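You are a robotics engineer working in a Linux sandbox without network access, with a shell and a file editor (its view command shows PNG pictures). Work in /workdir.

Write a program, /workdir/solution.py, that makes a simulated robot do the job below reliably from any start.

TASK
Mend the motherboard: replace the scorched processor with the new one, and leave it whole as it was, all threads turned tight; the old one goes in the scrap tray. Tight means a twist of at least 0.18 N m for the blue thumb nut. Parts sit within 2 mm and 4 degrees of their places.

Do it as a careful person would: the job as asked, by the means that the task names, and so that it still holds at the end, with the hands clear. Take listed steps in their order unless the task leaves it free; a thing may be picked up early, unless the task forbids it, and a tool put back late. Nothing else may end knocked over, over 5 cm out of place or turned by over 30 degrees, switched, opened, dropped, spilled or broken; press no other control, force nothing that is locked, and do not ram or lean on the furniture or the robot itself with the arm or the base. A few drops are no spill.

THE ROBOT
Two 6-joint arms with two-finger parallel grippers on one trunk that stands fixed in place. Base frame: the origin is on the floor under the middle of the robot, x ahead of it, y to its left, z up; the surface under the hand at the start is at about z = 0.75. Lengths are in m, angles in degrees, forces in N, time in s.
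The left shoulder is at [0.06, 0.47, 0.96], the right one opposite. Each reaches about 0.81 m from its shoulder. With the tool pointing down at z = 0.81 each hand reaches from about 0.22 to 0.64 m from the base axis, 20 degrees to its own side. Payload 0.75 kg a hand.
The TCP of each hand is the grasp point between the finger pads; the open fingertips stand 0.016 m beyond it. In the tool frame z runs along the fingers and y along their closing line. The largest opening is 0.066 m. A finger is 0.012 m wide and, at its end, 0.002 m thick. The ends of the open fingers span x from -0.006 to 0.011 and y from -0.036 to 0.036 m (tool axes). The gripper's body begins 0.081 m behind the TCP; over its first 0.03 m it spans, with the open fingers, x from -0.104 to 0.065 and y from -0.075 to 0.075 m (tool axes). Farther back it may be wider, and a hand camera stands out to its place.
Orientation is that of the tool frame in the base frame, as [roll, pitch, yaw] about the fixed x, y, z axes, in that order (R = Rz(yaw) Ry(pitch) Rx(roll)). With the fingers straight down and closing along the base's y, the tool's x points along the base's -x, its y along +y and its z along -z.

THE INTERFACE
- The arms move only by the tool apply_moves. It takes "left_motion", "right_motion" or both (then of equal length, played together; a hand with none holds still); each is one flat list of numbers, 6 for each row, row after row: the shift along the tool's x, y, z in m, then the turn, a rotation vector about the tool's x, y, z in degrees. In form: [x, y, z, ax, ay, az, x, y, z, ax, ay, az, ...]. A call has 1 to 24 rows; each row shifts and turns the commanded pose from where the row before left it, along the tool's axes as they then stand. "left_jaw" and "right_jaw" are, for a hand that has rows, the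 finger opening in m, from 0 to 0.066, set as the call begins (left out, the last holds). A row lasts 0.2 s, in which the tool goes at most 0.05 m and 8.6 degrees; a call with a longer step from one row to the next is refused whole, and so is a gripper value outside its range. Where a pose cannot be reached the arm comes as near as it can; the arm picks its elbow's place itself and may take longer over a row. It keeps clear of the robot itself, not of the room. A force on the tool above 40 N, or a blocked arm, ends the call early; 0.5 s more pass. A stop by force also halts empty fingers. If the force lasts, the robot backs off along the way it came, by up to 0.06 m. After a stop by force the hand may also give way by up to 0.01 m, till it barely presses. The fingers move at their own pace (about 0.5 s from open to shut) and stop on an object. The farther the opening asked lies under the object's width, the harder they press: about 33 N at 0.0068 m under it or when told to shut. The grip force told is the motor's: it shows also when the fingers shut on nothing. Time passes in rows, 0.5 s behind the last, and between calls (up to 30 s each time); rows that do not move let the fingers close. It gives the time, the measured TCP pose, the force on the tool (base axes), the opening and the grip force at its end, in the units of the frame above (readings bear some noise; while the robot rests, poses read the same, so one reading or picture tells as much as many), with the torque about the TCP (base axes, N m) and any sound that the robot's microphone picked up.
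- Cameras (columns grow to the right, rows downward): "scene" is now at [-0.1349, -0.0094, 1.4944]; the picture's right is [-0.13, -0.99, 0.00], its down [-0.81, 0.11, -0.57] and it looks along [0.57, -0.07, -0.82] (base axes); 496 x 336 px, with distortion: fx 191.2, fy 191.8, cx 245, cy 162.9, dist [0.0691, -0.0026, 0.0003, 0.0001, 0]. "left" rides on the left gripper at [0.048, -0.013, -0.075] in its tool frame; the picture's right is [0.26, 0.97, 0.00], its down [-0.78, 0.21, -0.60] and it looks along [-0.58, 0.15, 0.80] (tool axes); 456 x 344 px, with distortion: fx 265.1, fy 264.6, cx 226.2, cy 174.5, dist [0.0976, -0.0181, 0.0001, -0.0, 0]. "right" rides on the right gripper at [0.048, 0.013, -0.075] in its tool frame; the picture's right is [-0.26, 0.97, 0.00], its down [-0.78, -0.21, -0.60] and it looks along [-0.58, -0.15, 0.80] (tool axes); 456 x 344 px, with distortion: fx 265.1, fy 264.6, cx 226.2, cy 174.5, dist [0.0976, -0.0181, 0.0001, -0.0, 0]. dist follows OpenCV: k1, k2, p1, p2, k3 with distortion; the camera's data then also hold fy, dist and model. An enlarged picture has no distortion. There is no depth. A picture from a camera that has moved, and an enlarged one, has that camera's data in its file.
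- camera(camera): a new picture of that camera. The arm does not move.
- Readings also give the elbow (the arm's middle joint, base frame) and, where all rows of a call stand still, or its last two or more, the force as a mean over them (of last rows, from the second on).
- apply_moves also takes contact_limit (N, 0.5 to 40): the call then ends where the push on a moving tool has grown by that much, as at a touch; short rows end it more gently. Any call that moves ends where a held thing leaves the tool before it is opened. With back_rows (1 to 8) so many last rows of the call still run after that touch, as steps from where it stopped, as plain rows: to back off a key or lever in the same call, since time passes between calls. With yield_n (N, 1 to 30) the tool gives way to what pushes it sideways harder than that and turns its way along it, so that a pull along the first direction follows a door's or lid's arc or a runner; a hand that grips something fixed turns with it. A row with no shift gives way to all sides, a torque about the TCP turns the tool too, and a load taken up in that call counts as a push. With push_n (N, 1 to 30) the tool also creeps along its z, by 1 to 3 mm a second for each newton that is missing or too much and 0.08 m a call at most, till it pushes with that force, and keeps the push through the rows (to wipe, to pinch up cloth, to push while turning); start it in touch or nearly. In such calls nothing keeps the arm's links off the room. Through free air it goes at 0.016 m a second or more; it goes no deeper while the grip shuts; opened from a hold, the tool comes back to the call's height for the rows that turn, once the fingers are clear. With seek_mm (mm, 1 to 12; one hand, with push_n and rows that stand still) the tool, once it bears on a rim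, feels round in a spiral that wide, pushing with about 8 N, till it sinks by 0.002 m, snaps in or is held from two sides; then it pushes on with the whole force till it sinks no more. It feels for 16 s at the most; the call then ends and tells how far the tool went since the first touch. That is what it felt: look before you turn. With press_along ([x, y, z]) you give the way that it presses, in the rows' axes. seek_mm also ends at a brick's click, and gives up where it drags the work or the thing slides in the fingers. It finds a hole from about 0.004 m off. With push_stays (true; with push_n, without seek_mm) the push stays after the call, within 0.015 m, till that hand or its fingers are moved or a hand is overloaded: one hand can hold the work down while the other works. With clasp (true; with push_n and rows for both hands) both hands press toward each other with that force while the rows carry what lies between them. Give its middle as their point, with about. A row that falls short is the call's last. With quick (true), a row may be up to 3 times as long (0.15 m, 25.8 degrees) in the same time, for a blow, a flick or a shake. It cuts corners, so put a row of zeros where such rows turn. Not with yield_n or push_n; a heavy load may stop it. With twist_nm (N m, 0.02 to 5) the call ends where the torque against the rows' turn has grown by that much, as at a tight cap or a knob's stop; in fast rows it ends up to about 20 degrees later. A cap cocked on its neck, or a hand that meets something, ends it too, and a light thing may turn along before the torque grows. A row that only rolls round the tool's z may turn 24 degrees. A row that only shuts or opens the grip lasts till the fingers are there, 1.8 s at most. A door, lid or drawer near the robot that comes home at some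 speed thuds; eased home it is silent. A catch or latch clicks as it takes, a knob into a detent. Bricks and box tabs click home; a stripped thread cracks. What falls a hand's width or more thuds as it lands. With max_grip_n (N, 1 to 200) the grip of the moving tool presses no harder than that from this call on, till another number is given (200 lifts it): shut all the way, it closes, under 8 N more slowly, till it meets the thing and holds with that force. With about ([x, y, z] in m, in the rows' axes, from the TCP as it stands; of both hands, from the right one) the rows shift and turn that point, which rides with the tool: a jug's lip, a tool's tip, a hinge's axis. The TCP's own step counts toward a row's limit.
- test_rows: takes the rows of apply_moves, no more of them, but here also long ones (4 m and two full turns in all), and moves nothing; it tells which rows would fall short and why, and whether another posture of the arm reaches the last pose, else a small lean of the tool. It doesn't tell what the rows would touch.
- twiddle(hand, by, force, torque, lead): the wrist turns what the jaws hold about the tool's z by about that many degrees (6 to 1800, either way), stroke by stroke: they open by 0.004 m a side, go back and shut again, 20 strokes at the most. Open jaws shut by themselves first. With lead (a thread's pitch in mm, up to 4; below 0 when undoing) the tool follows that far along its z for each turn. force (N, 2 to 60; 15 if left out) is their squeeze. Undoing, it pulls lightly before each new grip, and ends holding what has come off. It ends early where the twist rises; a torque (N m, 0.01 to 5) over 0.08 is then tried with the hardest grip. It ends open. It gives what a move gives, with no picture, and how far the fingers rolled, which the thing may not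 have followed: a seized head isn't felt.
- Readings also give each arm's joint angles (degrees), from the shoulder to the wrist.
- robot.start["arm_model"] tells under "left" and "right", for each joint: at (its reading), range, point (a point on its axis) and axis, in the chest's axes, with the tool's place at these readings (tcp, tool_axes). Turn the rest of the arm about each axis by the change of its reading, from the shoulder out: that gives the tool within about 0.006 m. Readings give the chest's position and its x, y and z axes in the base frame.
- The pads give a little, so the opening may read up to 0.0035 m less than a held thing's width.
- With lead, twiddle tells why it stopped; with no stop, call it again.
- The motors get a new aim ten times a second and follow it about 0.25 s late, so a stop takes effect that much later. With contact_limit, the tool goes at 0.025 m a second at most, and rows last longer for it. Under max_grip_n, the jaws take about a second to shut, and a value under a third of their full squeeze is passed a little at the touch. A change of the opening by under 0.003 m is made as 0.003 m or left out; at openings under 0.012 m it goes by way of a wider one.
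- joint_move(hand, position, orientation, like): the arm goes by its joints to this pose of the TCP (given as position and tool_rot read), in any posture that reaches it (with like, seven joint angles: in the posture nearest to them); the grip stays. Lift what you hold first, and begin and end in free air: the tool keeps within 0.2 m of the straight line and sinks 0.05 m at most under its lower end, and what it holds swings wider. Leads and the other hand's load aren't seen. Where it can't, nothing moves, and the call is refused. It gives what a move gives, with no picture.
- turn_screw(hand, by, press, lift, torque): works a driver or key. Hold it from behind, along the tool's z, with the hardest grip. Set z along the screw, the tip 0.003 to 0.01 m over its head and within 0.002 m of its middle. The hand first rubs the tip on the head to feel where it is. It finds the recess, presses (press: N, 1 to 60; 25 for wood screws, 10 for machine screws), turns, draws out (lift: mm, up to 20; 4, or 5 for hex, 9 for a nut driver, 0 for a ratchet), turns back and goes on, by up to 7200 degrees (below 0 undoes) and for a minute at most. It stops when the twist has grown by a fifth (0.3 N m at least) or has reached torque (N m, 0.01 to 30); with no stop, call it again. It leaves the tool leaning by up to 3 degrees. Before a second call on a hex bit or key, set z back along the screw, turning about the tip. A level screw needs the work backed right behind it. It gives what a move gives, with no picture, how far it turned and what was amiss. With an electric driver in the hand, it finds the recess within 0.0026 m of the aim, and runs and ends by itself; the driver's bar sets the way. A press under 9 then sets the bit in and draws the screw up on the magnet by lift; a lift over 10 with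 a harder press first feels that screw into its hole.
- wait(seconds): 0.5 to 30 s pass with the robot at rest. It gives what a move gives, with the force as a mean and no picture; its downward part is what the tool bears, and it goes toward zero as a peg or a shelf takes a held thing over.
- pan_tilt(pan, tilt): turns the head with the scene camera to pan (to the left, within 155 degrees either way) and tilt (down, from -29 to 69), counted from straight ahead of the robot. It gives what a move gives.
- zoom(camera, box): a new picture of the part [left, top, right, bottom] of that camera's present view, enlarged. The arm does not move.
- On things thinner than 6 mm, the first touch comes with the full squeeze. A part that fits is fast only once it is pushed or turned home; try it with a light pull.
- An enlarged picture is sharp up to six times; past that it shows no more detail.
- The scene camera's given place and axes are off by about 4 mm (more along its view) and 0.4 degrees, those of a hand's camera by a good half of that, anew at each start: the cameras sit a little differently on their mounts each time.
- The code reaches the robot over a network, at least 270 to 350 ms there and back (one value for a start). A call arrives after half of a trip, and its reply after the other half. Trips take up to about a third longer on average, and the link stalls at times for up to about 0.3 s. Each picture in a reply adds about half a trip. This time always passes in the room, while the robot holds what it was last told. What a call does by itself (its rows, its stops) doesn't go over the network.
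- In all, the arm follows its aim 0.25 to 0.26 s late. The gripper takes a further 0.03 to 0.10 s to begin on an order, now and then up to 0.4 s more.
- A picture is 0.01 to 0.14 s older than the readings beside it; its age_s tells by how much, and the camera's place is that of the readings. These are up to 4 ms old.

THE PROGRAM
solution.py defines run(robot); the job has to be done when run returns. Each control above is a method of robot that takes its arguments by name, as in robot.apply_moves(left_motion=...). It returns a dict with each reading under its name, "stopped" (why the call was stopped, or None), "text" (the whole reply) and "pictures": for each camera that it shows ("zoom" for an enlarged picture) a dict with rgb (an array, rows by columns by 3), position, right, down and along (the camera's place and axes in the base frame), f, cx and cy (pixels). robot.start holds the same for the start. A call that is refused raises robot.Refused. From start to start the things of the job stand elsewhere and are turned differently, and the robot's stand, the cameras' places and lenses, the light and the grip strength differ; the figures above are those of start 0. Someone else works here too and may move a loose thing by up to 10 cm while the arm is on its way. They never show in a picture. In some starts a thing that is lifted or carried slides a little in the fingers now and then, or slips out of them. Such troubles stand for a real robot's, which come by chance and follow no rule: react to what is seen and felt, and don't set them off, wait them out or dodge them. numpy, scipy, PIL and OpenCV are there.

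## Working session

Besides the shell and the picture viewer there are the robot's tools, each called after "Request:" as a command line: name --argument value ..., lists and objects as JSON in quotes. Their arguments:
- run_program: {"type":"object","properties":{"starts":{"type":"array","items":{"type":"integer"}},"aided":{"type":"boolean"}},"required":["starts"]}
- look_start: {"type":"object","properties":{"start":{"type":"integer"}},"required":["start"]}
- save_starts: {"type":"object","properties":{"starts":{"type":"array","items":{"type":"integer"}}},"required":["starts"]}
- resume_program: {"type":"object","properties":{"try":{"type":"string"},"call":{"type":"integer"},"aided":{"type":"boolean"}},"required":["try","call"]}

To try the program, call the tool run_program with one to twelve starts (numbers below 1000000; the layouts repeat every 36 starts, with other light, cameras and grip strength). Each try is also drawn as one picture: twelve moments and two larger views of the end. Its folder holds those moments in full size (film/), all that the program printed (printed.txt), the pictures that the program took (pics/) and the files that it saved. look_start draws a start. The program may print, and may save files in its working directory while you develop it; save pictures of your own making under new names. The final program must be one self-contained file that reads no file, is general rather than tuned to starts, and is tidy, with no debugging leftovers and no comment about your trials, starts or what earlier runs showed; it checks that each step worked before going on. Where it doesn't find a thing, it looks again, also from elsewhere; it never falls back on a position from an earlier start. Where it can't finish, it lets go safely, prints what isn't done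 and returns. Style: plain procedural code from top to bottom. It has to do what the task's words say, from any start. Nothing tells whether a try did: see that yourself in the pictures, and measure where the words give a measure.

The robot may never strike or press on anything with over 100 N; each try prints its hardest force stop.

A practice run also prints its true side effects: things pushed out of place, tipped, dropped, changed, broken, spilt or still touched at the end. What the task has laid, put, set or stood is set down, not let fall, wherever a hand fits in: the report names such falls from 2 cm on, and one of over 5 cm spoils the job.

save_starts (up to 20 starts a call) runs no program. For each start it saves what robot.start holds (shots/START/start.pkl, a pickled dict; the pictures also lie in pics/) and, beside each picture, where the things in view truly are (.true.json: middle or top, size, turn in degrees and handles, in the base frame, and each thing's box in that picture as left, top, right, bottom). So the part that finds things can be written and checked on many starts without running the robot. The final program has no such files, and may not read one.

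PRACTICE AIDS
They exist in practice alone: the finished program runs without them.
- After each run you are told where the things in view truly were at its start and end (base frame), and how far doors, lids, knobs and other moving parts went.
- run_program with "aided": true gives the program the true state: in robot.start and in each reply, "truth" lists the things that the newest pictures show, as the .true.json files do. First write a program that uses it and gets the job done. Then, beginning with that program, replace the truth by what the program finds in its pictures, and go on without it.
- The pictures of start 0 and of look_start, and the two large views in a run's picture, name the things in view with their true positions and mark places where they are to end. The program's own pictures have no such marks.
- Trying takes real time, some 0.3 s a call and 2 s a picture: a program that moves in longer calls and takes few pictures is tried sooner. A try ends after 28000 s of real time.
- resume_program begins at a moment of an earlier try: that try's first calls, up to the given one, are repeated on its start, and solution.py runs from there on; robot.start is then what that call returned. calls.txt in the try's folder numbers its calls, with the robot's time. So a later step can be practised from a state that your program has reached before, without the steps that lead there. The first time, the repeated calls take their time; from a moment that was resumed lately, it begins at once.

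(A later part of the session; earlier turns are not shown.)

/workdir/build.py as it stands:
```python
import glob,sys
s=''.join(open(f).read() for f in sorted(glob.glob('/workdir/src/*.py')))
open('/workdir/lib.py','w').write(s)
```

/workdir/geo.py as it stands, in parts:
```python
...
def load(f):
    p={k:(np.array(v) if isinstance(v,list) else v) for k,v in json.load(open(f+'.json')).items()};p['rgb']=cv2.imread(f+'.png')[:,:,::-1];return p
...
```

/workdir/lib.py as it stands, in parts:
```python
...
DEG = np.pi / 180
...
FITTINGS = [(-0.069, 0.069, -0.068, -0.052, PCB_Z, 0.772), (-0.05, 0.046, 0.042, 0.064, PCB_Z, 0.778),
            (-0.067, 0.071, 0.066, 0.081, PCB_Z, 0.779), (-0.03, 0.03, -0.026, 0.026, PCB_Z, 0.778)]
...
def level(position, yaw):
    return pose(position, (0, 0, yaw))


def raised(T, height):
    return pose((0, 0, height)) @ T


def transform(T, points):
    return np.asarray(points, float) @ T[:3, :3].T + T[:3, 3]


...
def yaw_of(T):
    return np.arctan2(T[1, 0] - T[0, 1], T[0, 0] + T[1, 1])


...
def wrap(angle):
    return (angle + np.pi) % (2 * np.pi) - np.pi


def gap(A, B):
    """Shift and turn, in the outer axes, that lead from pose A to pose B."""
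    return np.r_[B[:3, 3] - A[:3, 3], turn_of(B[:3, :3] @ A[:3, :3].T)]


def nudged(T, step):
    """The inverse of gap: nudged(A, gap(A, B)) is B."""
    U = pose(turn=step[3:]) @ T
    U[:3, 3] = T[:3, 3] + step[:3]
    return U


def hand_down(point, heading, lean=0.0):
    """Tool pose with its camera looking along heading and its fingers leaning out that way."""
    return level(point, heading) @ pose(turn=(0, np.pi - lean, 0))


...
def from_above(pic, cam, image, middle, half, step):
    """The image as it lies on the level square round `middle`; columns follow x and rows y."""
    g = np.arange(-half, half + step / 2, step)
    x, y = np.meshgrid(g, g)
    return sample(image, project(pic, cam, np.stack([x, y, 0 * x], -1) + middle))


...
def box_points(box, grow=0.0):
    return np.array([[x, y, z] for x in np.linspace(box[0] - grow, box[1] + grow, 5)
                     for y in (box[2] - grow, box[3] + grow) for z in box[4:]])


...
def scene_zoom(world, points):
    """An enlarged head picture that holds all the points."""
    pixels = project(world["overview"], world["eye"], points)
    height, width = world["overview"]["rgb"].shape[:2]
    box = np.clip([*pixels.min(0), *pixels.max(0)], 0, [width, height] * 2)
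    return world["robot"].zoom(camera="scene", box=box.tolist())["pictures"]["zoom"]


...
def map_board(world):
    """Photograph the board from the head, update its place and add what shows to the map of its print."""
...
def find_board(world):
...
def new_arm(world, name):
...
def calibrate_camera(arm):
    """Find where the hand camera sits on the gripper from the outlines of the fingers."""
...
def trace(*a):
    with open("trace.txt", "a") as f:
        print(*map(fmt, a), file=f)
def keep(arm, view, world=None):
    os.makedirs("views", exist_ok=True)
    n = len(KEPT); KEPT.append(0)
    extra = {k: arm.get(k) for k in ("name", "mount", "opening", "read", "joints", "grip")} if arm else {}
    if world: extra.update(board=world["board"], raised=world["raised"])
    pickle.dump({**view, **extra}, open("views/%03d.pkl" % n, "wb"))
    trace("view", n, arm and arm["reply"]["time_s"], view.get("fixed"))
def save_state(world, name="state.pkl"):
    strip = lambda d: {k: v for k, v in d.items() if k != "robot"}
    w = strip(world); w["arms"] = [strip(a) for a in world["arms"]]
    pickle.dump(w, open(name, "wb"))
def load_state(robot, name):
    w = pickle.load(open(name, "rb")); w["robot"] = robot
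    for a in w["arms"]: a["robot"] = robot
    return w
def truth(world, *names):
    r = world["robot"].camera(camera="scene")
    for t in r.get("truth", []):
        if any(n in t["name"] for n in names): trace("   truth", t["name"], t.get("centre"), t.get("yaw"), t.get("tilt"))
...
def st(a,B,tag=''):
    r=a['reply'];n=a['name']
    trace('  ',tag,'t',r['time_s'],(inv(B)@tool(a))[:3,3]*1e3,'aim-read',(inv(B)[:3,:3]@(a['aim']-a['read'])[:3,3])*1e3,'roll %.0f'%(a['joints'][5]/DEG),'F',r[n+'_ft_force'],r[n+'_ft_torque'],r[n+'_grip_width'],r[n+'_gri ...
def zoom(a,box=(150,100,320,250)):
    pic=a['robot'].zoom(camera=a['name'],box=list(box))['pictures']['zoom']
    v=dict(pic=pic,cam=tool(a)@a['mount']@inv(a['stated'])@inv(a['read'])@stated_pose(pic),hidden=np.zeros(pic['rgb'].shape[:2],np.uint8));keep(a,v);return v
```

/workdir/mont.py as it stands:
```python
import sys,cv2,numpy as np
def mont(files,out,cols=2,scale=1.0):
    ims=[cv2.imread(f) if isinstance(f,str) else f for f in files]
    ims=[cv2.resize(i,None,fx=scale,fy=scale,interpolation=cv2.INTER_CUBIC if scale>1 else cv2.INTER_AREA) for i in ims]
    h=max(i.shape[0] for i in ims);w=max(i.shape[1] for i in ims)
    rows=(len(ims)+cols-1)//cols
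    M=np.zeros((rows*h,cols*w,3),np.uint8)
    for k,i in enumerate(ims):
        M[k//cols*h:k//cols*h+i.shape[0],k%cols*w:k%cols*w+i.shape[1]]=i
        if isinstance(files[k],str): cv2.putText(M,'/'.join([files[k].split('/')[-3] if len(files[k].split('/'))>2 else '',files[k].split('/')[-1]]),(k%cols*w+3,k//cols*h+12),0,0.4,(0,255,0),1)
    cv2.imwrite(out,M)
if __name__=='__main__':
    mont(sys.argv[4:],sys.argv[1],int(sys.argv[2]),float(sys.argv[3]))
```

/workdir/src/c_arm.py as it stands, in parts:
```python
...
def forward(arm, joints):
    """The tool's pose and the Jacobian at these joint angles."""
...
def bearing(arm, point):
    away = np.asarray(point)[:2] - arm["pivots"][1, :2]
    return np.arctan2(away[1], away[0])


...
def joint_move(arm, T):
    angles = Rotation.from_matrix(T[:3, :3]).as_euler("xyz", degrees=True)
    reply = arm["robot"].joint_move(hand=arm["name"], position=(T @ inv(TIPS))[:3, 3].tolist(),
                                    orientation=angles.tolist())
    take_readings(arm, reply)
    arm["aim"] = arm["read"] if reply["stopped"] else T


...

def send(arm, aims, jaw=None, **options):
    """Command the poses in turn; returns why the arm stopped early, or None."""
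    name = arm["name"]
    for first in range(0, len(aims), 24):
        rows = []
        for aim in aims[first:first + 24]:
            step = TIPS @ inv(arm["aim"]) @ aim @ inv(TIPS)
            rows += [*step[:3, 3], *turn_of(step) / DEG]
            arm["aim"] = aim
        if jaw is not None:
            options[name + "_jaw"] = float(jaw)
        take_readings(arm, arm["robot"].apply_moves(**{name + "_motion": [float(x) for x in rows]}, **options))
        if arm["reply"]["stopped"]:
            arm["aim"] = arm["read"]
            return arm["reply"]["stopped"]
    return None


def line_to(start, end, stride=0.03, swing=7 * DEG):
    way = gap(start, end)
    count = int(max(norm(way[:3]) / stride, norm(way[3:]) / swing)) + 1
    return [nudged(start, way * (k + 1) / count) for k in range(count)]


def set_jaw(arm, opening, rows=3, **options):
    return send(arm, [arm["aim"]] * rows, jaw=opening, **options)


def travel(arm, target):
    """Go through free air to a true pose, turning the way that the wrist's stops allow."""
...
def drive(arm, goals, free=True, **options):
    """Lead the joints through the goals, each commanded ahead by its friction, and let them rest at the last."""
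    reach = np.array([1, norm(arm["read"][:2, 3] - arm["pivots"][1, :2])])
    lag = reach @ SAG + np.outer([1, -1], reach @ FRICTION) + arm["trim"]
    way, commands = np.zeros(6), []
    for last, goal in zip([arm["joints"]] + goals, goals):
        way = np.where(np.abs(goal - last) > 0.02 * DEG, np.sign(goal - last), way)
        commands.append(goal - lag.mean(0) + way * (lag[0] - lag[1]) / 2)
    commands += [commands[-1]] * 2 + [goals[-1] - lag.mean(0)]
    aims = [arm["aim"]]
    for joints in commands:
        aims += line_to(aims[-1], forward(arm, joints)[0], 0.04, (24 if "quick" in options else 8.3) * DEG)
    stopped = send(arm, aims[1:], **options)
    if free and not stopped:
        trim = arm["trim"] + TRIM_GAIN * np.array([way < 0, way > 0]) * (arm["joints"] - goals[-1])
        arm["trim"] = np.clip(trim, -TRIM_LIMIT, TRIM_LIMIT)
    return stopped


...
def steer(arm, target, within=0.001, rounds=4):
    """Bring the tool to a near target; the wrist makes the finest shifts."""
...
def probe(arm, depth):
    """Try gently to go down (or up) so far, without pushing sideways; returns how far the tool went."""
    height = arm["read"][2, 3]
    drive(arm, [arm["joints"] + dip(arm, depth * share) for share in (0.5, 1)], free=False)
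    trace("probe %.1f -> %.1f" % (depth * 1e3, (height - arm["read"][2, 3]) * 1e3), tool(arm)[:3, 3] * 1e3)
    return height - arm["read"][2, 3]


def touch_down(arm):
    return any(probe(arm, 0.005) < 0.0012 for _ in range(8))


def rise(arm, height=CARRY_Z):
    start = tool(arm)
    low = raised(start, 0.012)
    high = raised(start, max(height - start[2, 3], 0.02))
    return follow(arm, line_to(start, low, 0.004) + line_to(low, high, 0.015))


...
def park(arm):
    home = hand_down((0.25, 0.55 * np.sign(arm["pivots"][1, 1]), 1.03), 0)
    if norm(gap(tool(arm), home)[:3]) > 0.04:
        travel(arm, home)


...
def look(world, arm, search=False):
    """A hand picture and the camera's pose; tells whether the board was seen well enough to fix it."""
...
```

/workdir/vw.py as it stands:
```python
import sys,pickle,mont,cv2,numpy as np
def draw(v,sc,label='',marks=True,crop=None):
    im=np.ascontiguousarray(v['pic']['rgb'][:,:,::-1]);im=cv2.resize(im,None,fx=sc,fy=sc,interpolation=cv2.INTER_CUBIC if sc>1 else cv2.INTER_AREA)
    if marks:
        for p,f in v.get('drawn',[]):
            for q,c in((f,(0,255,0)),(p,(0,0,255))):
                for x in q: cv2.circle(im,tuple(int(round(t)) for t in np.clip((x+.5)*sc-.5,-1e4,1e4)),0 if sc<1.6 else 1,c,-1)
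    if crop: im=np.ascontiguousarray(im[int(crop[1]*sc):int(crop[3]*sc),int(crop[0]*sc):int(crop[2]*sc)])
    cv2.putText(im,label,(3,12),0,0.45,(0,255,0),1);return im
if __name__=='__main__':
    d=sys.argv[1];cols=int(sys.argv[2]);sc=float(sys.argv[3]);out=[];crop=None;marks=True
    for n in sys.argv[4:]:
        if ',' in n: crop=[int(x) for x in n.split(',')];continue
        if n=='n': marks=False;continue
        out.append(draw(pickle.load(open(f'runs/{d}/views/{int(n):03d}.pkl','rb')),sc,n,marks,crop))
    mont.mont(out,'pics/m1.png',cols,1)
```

```bash
cd /workdir; cat runs/023_start33/trace.txt; tail -1 runs/023_start33/calls.txt
```

```text
look 271 [0.1 0.4 -0.7|0.0 -0.4 -0.0]
view 0 596.6 True
steer [0.1 -0.4 -0.2|0.1 -0.1 -0.2] [ 0.22 -0.37 -0.94] 600.2
look 198 [0.4 -0.0 -0.2|-0.0 0.1 0.1]
view 1 600.2 True
look 255 [-0.7 -0.7 1.2|0.6 0.1 0.1]
view 2 606.1 True
steer [1.2 -1.1 0.9|-0.1 -0.1 -0.2] [-0.11 -1.33 -0.55] 609.6
steer [-0.3 0.4 0.6|0.3 0.2 0.1] [-0.14  0.64  0.59] 611.2
look 210 [0.3 0.0 -0.6|-0.0 0.2 -0.1]
view 3 611.2 True
steer [0.6 -0.7 1.2|-0.4 -0.2 -0.2] [ 0.05 -0.51 -0.6 ] 614
steer [-0.3 0.2 0.7|-0.1 0.1 -0.2] [ 0.11  0.58 -0.62] 615.7
look 133 [-0.3 0.4 -0.2|-0.0 -0.0 -0.0]
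view 4 615.7 True
   open t 615.7 [ -0.17  -0.07 796.05] aim-read [ 2.41  4.72 12.14] roll -65 F [2.8, -2.1, -1.4] [-0.27, -0.19, 0.0] 0.0659 0 
   shut t 617.9 [ -0.42  -0.38 796.16] aim-read [ 2.66  5.03 12.03] roll -65 F [1.9, -1.8, -0.8] [-0.2, -0.11, 0.02] 0.0535 33.4 
look 106 [0.2 -0.3 0.2|0.0 -0.1 -0.1]
view 5 617.9 True
probe -5.0 -> -0.8 [415.02 122.36 797.13]
   up t 620.3 [ -0.09  -0.2  797.13] aim-read [ 3.03  6.62 15.87] roll -65 F [1.6, -1.8, -1.5] [0.11, 0.16, 0.05] 0.0535 33.3 
probe -5.0 -> -0.4 [415.33 122.12 797.52]
   up t 622.1 [  0.03   0.18 797.52] aim-read [ 3.04  6.13 16.31] roll -65 F [0.8, -1.7, -1.7] [-0.07, 0.01, 0.01] 0.0535 33.5 
probe -5.0 -> -0.8 [415.43 122.32 798.32]
   up t 623.9 [ -0.19   0.21 798.32] aim-read [ 3.41  6.49 16.01] roll -65 F [0.8, -1.3, -2.3] [-0.05, 0.02, 0.04] 0.0535 33.1 
probe -5.0 -> -0.9 [415.63 121.92 799.22]
   up t 625.7 [  0.13   0.52 799.22] aim-read [ 2.91  6.25 15.78] roll -65 F [0.9, -0.4, -4.5] [-0.07, -0.01, 0.06] 0.0535 32.9 
probe -5.0 -> -0.5 [415.83 121.82 799.72]
   up t 627.5 [  0.16   0.75 799.72] aim-read [ 3.11  6.2  16.23] roll -65 F [4.1, -5.7, -2.5] [0.13, 0.2, 0.04] 0.0535 32.9 
look 66 [0.1 0.1 0.0|0.1 0.1 -0.0]
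view 6 627.5 True
   high t 631.2 [  0.58   1.42 865.56] aim-read [ 1.17  3.01 16.22] roll -65 F [7.6, -7.8, -2.3] [0.24, 0.27, 0.06] 0.0535 33 
look 59 [0.1 -0.8 0.6|-0.2 0.1 -0.1]
view 7 631.2 True
steer [-0.1 0.4 1.6|-0.0 -0.2 0.1] [-0.28  1.21  0.58] 637.3
look 86 [-2.3 1.5 -1.3|-0.2 0.5 0.3]
view 8 637.3 True
probe 5.0 -> 2.7 [287.58 211.7  766.4 ]
probe 5.0 -> -0.0 [287.84 211.41 766.4 ]
probe 0.0 -> -0.2 [288.2  211.29 766.6 ]
look 106 [-0.3 -0.1 0.4|-0.0 0.1 0.1]
view 9 645.2 True
look 419 [1.1 0.4 0.7|-0.1 -0.4 -0.2]
view 10 649.3 True
   truth returned motherboard [0.399, 0.124, 0.772] -108 0
   truth heat sink [0.279, 0.21, 0.767] -108 0
   truth scorched processor [0.404, 0.122, 0.777] -108 0
   truth processor holder [0.399, 0.344, 0.76] -92 0
   truth processor change leaflet [0.678, 0.062, 0.883] -82 0
view 11 None None
True <415.2 122.2 0.0 yaw -108.2 tilt 0.0>
view 12 None None
328 655.6 s zoom
```

```bash
cd /workdir; python3 vw.py 023_start33 3 1 0 1 2 3 5 7 8 10; python3 -c "
import pickle,cv2
for n in (11,12):
    v=pickle.load(open('runs/023_start33/views/%03d.pkl'%n,'rb'));cv2.imwrite('pics/s%d.png'%n,v['pic']['rgb'][:,:,::-1]);print(v['pic']['rgb'].shape)"
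```

```text
(331, 496, 3)
(331, 496, 3)
```

View /workdir/pics/m1.png

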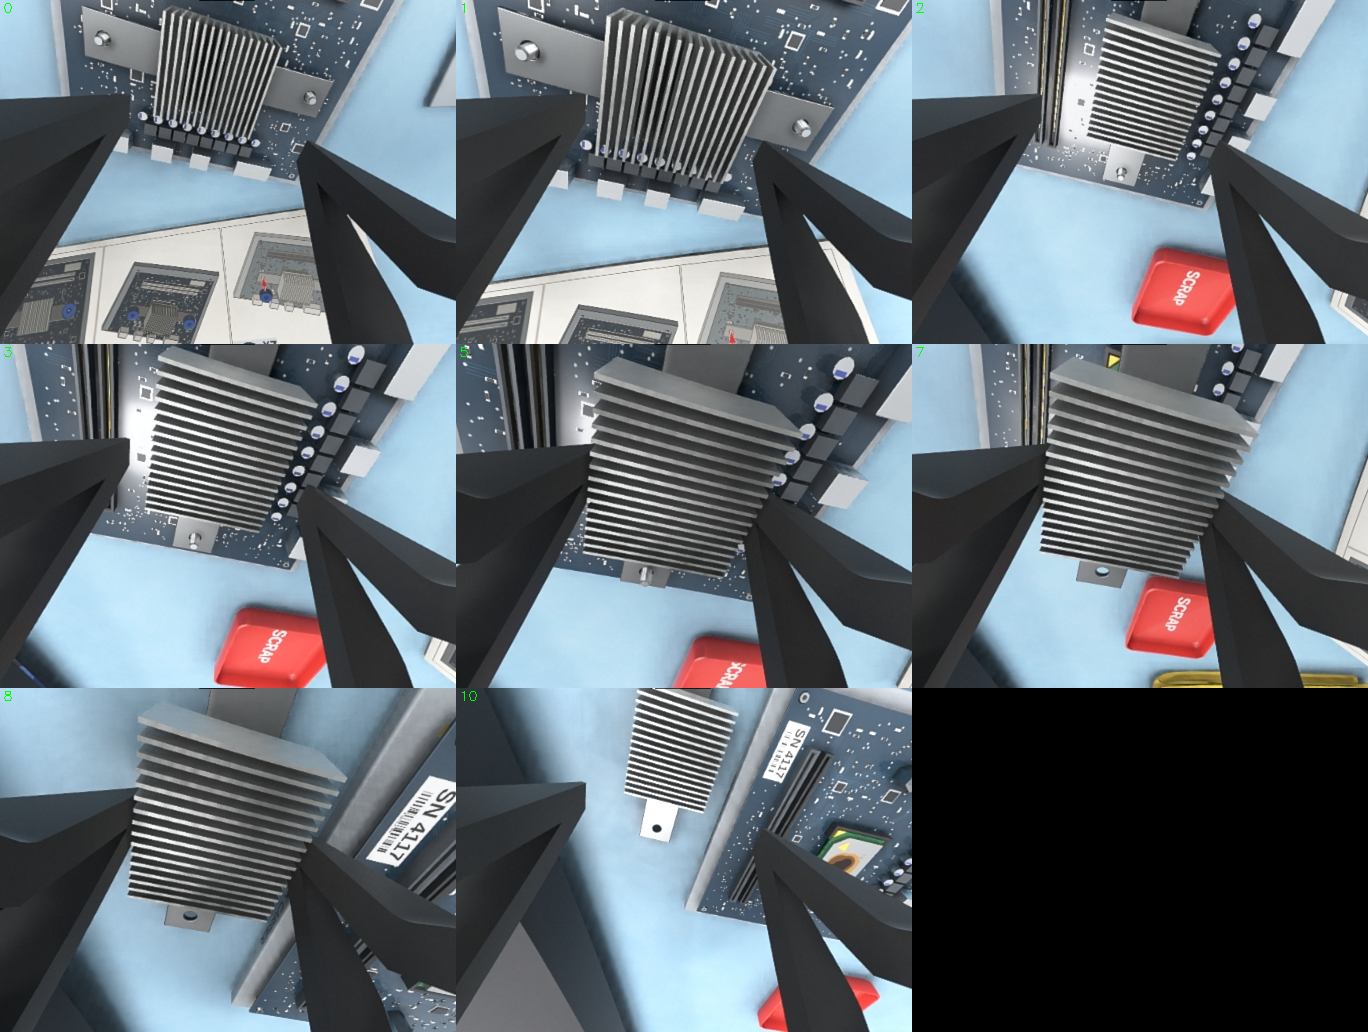

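View /workdir/pics/s12.png

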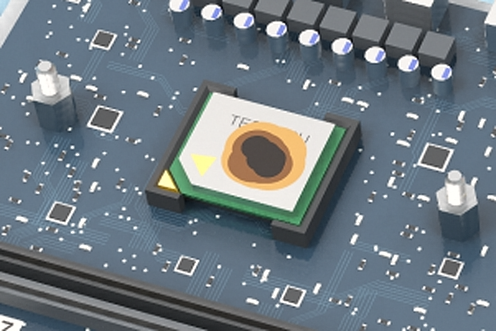

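```bash
cd /workdir; python3 - <<'E'
s=open('src/c_arm.py').read()
s=s.replace('''def send(arm, aims, jaw=None, **options):
    """Command the poses in turn; returns why the arm stopped early, or None."""
    name = arm["name"]
''','''def line_to(start, end, stride=0.03, swing=7 * DEG):
    way = gap(start, end)
    count = int(max(norm(way[:3]) / stride, norm(way[3:]) / swing)) + 1
    return [nudged(start, way * (k + 1) / count) for k in range(count)]


def send(arm, poses, jaw=None, **options):
    """Command the poses in turn; returns why the arm stopped early, or None."""
    name, swing = arm["name"], (24 if "quick" in options else 8.3) * DEG
    aims = [aim for last, T in zip([arm["aim"]] + poses, poses) for aim in line_to(last, T, 0.04, swing)]
''')
s=s.replace('''def line_to(start, end, stride=0.03, swing=7 * DEG):
    way = gap(start, end)
    count = int(max(norm(way[:3]) / stride, norm(way[3:]) / swing)) + 1
    return [nudged(start, way * (k + 1) / count) for k in range(count)]


def set_jaw''','def set_jaw')
s=s.replace('''    aims = [arm["aim"]]
    for joints in commands:
        aims += line_to(aims[-1], forward(arm, joints)[0], 0.04, (24 if "quick" in options else 8.3) * DEG)
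    stopped = send(arm, aims[1:], **options)
''','''    stopped = send(arm, [forward(arm, joints)[0] for joints in commands], **options)
''')
open('src/c_arm.py','w').write(s)
E
cat > solution.py <<'E'
import sys;sys.path.insert(0,'/workdir')
from lib import *
def run(robot):
    world=load_state(robot,'/workdir/runs/020_start33/state.pkl')
    for a in world['arms']:
        a['trim']=np.zeros((2,6));joint_move(a,raised(a['aim'],0.02))
    B=world['board'];a=world['arms'][0];c=B[:3,3];y=yaw_of(B);h=y+np.pi/2
    travel(a,hand_down(c+[0,0,.85],h));set_jaw(a,.066);look(world,a,True)
    steer(a,hand_down(c+[0,0,.822],h));look(world,a)
    steer(a,hand_down(c+[0,0,.797],h))
    st(a,B,'open');set_jaw(a,0);st(a,B,'shut');look(world,a)
    rise(a,.85);st(a,B,'high');look(world,a)
    T=hand_down((0.285,0.2,0.797-0.029),h)
    travel(a,raised(T,.08));steer(a,raised(T,.006),.002);touch_down(a);probe(a,0);set_jaw(a,.066);rise(a,.86);look(world,a)
    park(a);world['raised']=FITTINGS;trace(map_board(world),world['board']);a['trim']*=0
    travel(a,hand_down(c+[0,0,.85],y));set_jaw(a,.046);look(world,a,True)
    steer(a,hand_down(c+[0,0,.81],y));look(world,a)
    steer(a,hand_down(c+[0,0,.787],y));look(world,a)
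    steer(a,hand_down(c+[0,0,.777],y));look(world,a);touch_down(a);st(a,B,'down');look(world,a)
    probe(a,-0.001);set_jaw(a,0);st(a,B,'shut');look(world,a)
    rise(a,.80);st(a,B,'up');look(world,a)
    rise(a,.85);look(world,a)
    T=hand_down((0.31,-0.03,0.751),bearing(a,(0.31,-0.03)))
    travel(a,raised(T,.1));steer(a,raised(T,.006),.002);touch_down(a);probe(a,0);set_jaw(a,.05);look(world,a);rise(a,.8);look(world,a);rise(a,.85)
    travel(a,hand_down(c+[0,0,.85],y));set_jaw(a,.066);look(world,a)
    for h in (y,y+np.pi/2,y+np.pi):
        travel(a,hand_down(c+[0,0,.81],h));steer(a,hand_down(c+[0,0,.80],h));look(world,a);zoom(a,(100,20,380,240))
    truth(world,'sink','board','proc')
    rise(a,.86);park(a)
    keep(None,dict(pic=scene_zoom(world,transform(B,box_points(FITTINGS[3],0.01))),cam=world['eye'],board=B))
    p=np.array([0.366,0.32,0])
    travel(a,hand_down(p+[0,0,.85],-148*DEG));look(world,a);steer(a,hand_down(p+[0,0,.78],-148*DEG));look(world,a);zoom(a,(100,20,380,240));rise(a,.85)
    save_state(world)
E
python3 build.py
```

```text
(no output)
```

Request:
resume_program --try "020_start33" --call 288 --aided true

```text
start 33: the program ran to its end; ended at 748 s after 85 calls; force stops 0; side effects: none; picture: runs/024_start33/film.png
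truly, at the start (base frame, m): returned motherboard middle [0.399, 0.124, 0.772], turned -108.0 degrees; new processor middle [0.356, 0.32, 0.759], turned -148.0 degrees; heat sink middle [0.404, 0.122, 0.797], turned -108.0 degrees; blue thumb nut middle [0.425, 0.185, 0.794], turned -108.0 degrees; blue thumb nut middle [0.384, 0.06, 0.794], turned -108.0 degrees; scrap tray top [0.443, -0.138, 0.754], turned -106.0 degrees; scrap tray middle [0.443, -0.138, 0.761], turned -106.0 degrees; processor holder middle [0.399, 0.344, 0.76], turned -92.0 degrees; processor change leaflet middle [0.678, 0.062, 0.883], turned -82.0 degrees
truly, at the end (base frame, m): returned motherboard middle [0.399, 0.124, 0.772], turned -108.0 degrees; new processor middle [0.356, 0.32, 0.759], turned -148.0 degrees; heat sink middle [0.273, 0.201, 0.767], turned -108.0 degrees; blue thumb nut middle [0.283, 0.416, 0.757], turned -74.0 degrees; blue thumb nut middle [0.273, 0.332, 0.757], turned 28.0 degrees; scorched processor middle [0.297, -0.028, 0.752], turned -63.0 degrees; scrap tray top [0.443, -0.138, 0.754], turned -106.0 degrees; processor holder middle [0.399, 0.344, 0.76], turned -92.0 degrees; processor change leaflet middle [0.678, 0.062, 0.883], turned -82.0 degrees
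```

```bash
cd /workdir; grep -v steer runs/024_start33/trace.txt; tail -1 runs/024_start33/calls.txt
```

```text
look 276 [0.3 0.4 -0.8|0.0 -0.4 -0.1]
view 0 596.2 True
look 195 [0.3 -0.3 -0.0|-0.1 0.1 0.1]
view 1 599.4 True
   open t 603.9 [ -0.3   -0.62 796.45] aim-read [ 2.71  5.24 10.96] roll 24 F [1.4, -2.1, -0.2] [0.3, 0.18, -0.01] 0.0659 0.1 
   shut t 605.5 [ -0.2   -0.59 796.55] aim-read [ 2.61  5.2  10.86] roll 24 F [-2.2, 2.3, -0.7] [-0.13, -0.07, 0.0] 0.0594 33.4 
look 184 [0.0 0.2 -0.5|0.0 -0.0 -0.0]
view 2 605.5 True
   high t 609 [ -1.03  -2.39 847.36] aim-read [ 2.71  5.63 13.75] roll 25 F [-7.4, 6.3, -4.2] [-0.24, -0.18, 0.01] 0.0594 32.9 
look 182 [-0.5 0.4 0.7|0.0 -0.0 -0.1]
view 3 609 True
probe 5.0 -> 4.5 [282.63 202.09 767.8 ]
probe 5.0 -> -0.0 [282.86 201.85 767.83]
probe 0.0 -> -0.1 [282.94 201.6  767.93]
look 418 [-1.3 -0.3 -0.5|0.3 0.1 0.2]
view 4 625.9 True
view 5 None None
True <415.3 122.2 0.0 yaw -108.2 tilt 0.0>
look 340 [1.1 -0.5 1.1|0.1 0.3 -0.0]
view 6 639.4 True
look 319 [0.0 0.1 -0.6|-0.1 0.1 -0.0]
view 7 643.1 True
look 268 [-0.0 0.1 -0.5|-0.1 -0.2 0.0]
view 8 647.5 True
look 257 [-0.1 0.0 -0.0|0.0 0.0 0.0]
view 9 650.1 True
probe 5.0 -> 4.6 [413.45 123.77 771.38]
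probe 5.0 -> 1.1 [413.1  124.01 770.29]
   down t 654.3 [ -1.07  -2.53 770.29] aim-read [2.05 4.27 7.54] roll -65 F [0.8, -1.3, 3.7] [0.12, 0.09, 0.06] 0.0459 0.1 
look 276 [0.2 0.0 -0.5|0.0 -0.2 0.0]
view 10 654.3 True
probe -1.0 -> -0.3 [413.06 124.38 770.13]
   shut t 658.7 [ -1.63  -0.44 771.41] aim-read [ 3.36  3.96 10.93] roll -65 F [3.0, -3.7, 0.1] [-0.04, -0.17, -0.03] 0.0362 33.5 
look 223 [0.1 -0.1 0.2|0.0 0.1 -0.0]
view 11 658.7 True
   up t 662 [ -2.64  -1.97 798.29] aim-read [ 3.56  6.64 13.3 ] roll -65 F [-0.3, 1.3, -2.6] [-0.1, -0.06, -0.03] 0.0362 33.2 
look 233 [0.1 -0.1 0.5|-0.0 0.1 -0.0]
view 12 662 True
look 128 [-0.2 0.0 0.7|-0.2 0.0 -0.1]
view 13 665.6 True
probe 5.0 -> 3.2 [307.99 -26.77 753.57]
probe 5.0 -> 2.5 [307.48 -26.21 751.09]
probe 5.0 -> 0.1 [307.47 -26.02 750.99]
probe 0.0 -> -0.1 [307.35 -26.03 751.09]
view 14 684.7 False
view 15 688 False
look 402 [-0.1 -0.1 -0.1|0.3 -0.2 0.1]
view 16 696.5 True
look 403 [0.2 0.4 -0.6|-0.0 0.1 -0.0]
view 17 700.6 True
view 18 700.6 None
look 358 [0.7 -0.1 -0.4|-0.2 -0.2 0.0]
view 19 712.1 True
view 20 712.1 None
look 412 [0.6 0.8 0.4|-0.2 0.4 0.1]
view 21 718.8 True
view 22 718.8 None
   truth returned motherboard [0.399, 0.124, 0.772] -108 0
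   truth new processor [0.356, 0.32, 0.759] -148 0
   truth heat sink [0.273, 0.201, 0.767] -108 0
   truth scorched processor [0.297, -0.028, 0.752] -63 0
   truth processor holder [0.399, 0.344, 0.76] -92 0
   truth processor change leaflet [0.678, 0.062, 0.883] -82 0
view 23 None None
look 174 [-1.2 2.4 -0.4|0.1 -0.2 -0.2]
view 24 737.6 True
view 25 743.6 False
view 26 743.6 None
373 747.6 s apply_moves
```

```bash
cd /workdir; python3 vw.py 024_start33 3 1 3 6 7 8 11 12 15 17 18 20 22 26
```

```text
(no output)
```

View /workdir/pics/m1.png

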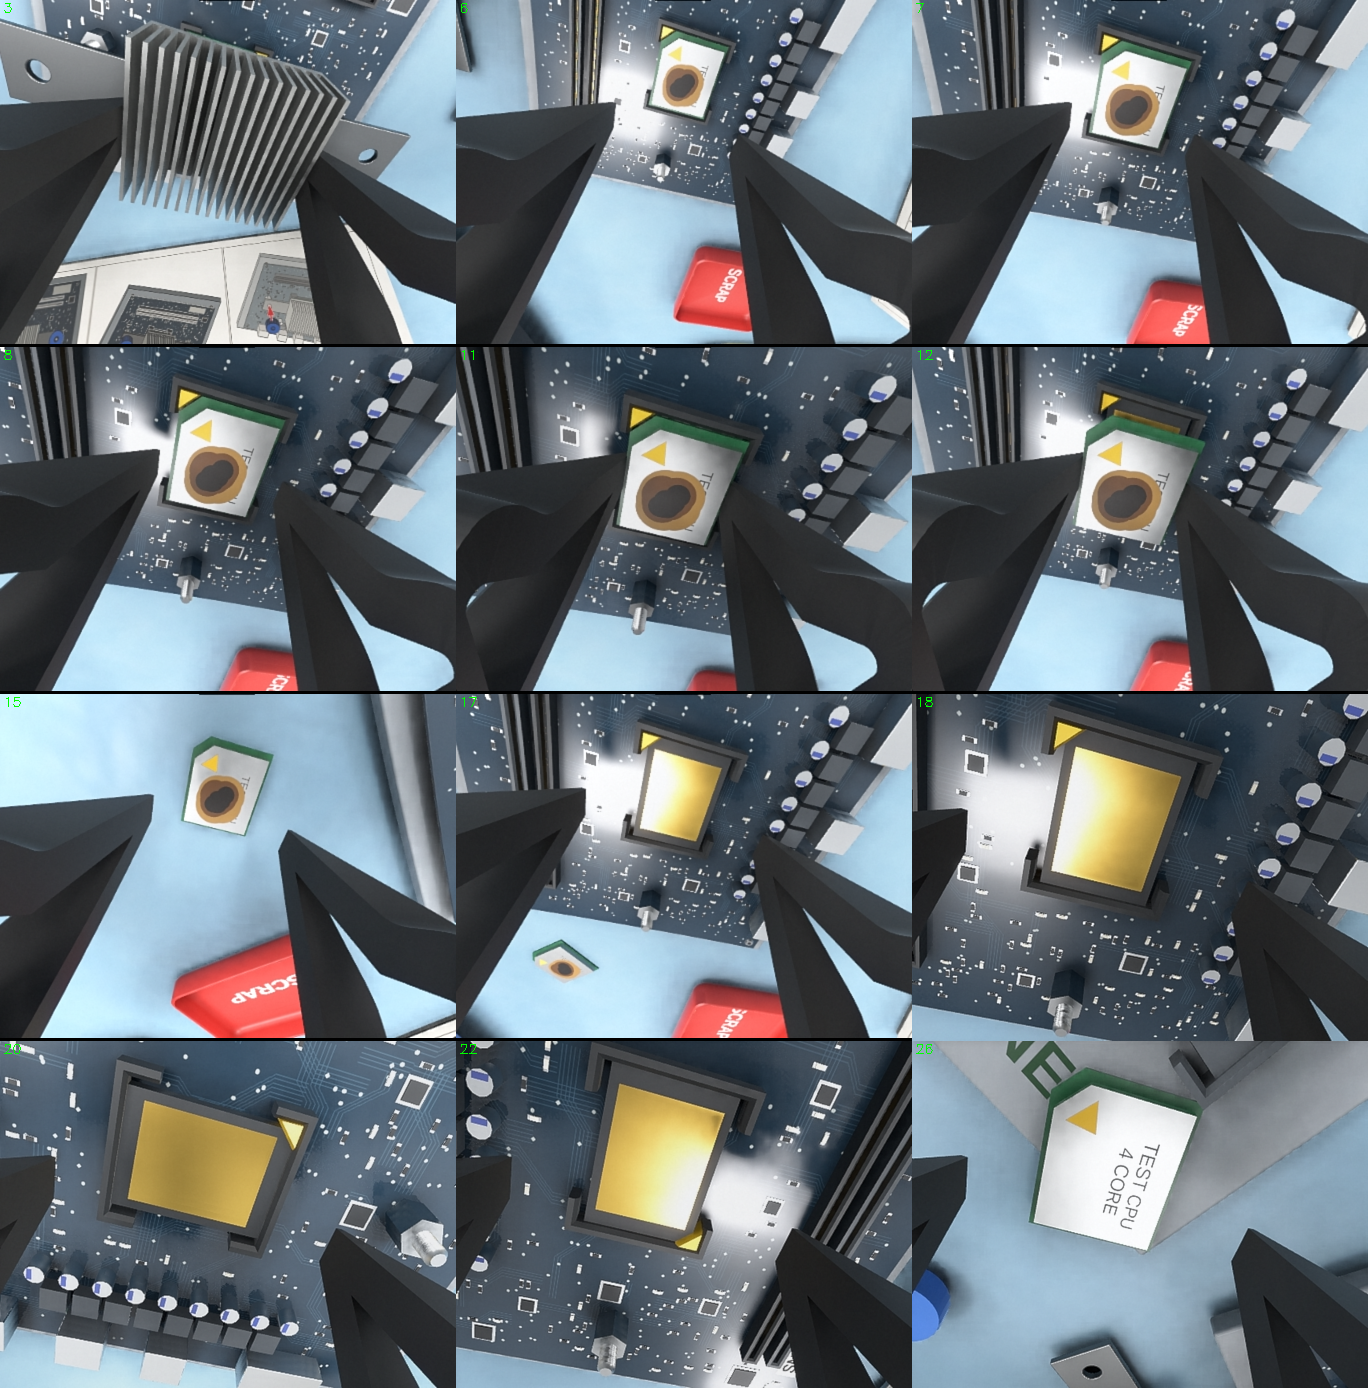

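```bash
cd /workdir; cat > rect.py <<'E'
from lib import *
import mont
def V(run,n): return pickle.load(open(f'runs/{run}/views/{n:03d}.pkl','rb'))
def rect(v,T,z,half=0.032,step=0.0001,grid=0.01,mid=(0,0)):
    im=from_above(v['pic'],inv(T)@v['cam'],np.ascontiguousarray(v['pic']['rgb'][:,:,::-1]),(*mid,z),half,step)
    for k in np.arange(-10,11):
        for j in np.arange(-10,11):
            cv2.drawMarker(im,(int(round((half+k*grid)/step)),int(round((half+j*grid)/step))),(0,0,255),0,5,1)
    return im
E
python3 - <<'E'
from rect import *
r='024_start33';B=V(r,17)['board']
g=lambda im:np.uint8(255*(im/255.)**0.6)
mont.mont([g(rect(V(r,n),B,z)) for n,z in ((20,0.7785),(18,0.7785),(23,0.7785),(8,0.779))],'pics/m1.png',2,1)
E
```

```text
(no output)
```

View /workdir/pics/m1.png

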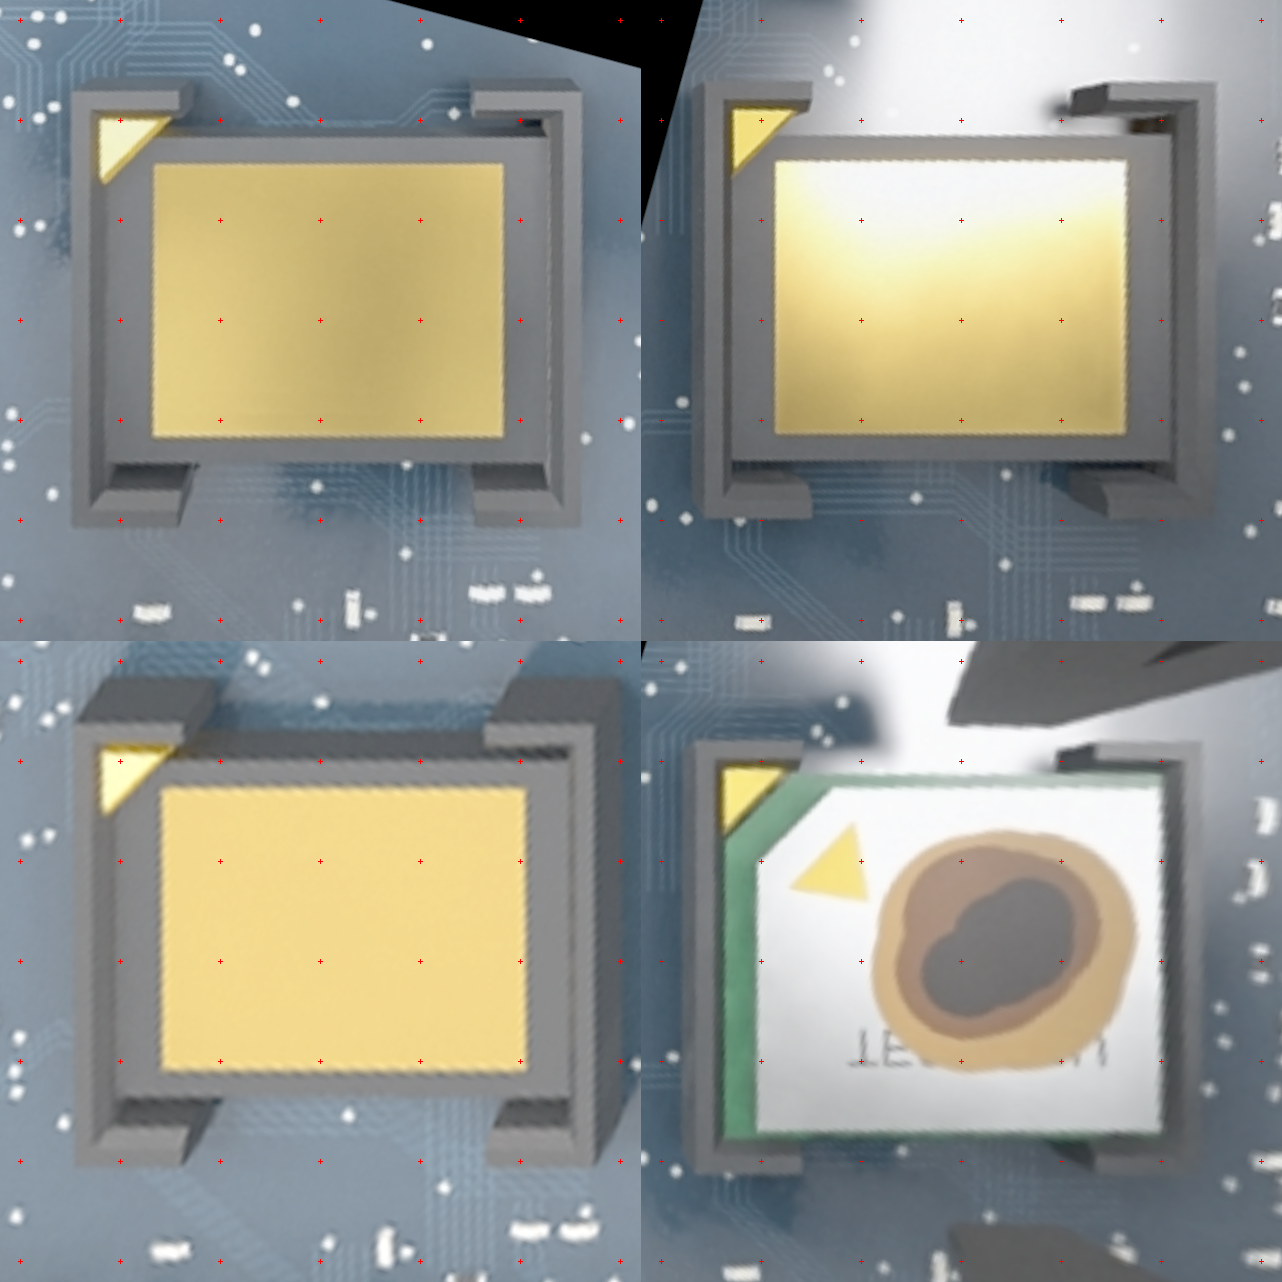

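```bash
cd /workdir; cat > solution.py <<'E'
import sys;sys.path.insert(0,'/workdir')
from lib import *
def run(robot):
    world=dict(robot=robot)
    arms=world['arms']=[new_arm(world,n) for n in('left','right')]
    for a,s in zip(arms,(1,-1)):
        T=hand_down((0.33,0.4*s,0.93),0)
        if s>0:
            travel(a,T);joint_move(a,raised(T,.01));trace(calibrate_camera(a),gap(a['stated'],a['mount']))
        park(a)
    find_board(world)
    B=world['board'];a=arms[0]
    tr=robot.camera(camera='scene')['truth'];pickle.dump(tr,open('truth.pkl','wb'))
    t=[x for x in tr if x['name']=='new processor'][0];hs=[x for x in tr if x['name']=='heat sink'][0]
    p=np.array(t['centre'])+(B[:3,3]-hs['centre'])*[1,1,0];y=t['yaw']*DEG
    for box in ((0.2,0.65,-0.45,0.5,.75,.75),(0.3,0.62,0.05,0.45,.75,.75),(p[0]-.05,p[0]+.05,p[1]-.05,p[1]+.05,.76,.76)):
        keep(None,dict(pic=scene_zoom(world,box_points(box)),cam=world['eye'],board=B,true=level(p,y)))
    travel(a,hand_down(B[:3,3]*.8+np.array([.06,.47,0])*.2+[0,0,.88],bearing(a,B[:3,3])));look(world,a,True)
    h=min((y,y+np.pi),key=lambda h:abs(wrap(h-bearing(a,p))))
    travel(a,hand_down([*p[:2],.84],h));look(world,a)
    steer(a,hand_down([*p[:2],.795],h),.002);look(world,a)
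    save_state(world)
E
```

```text
(no output)
```

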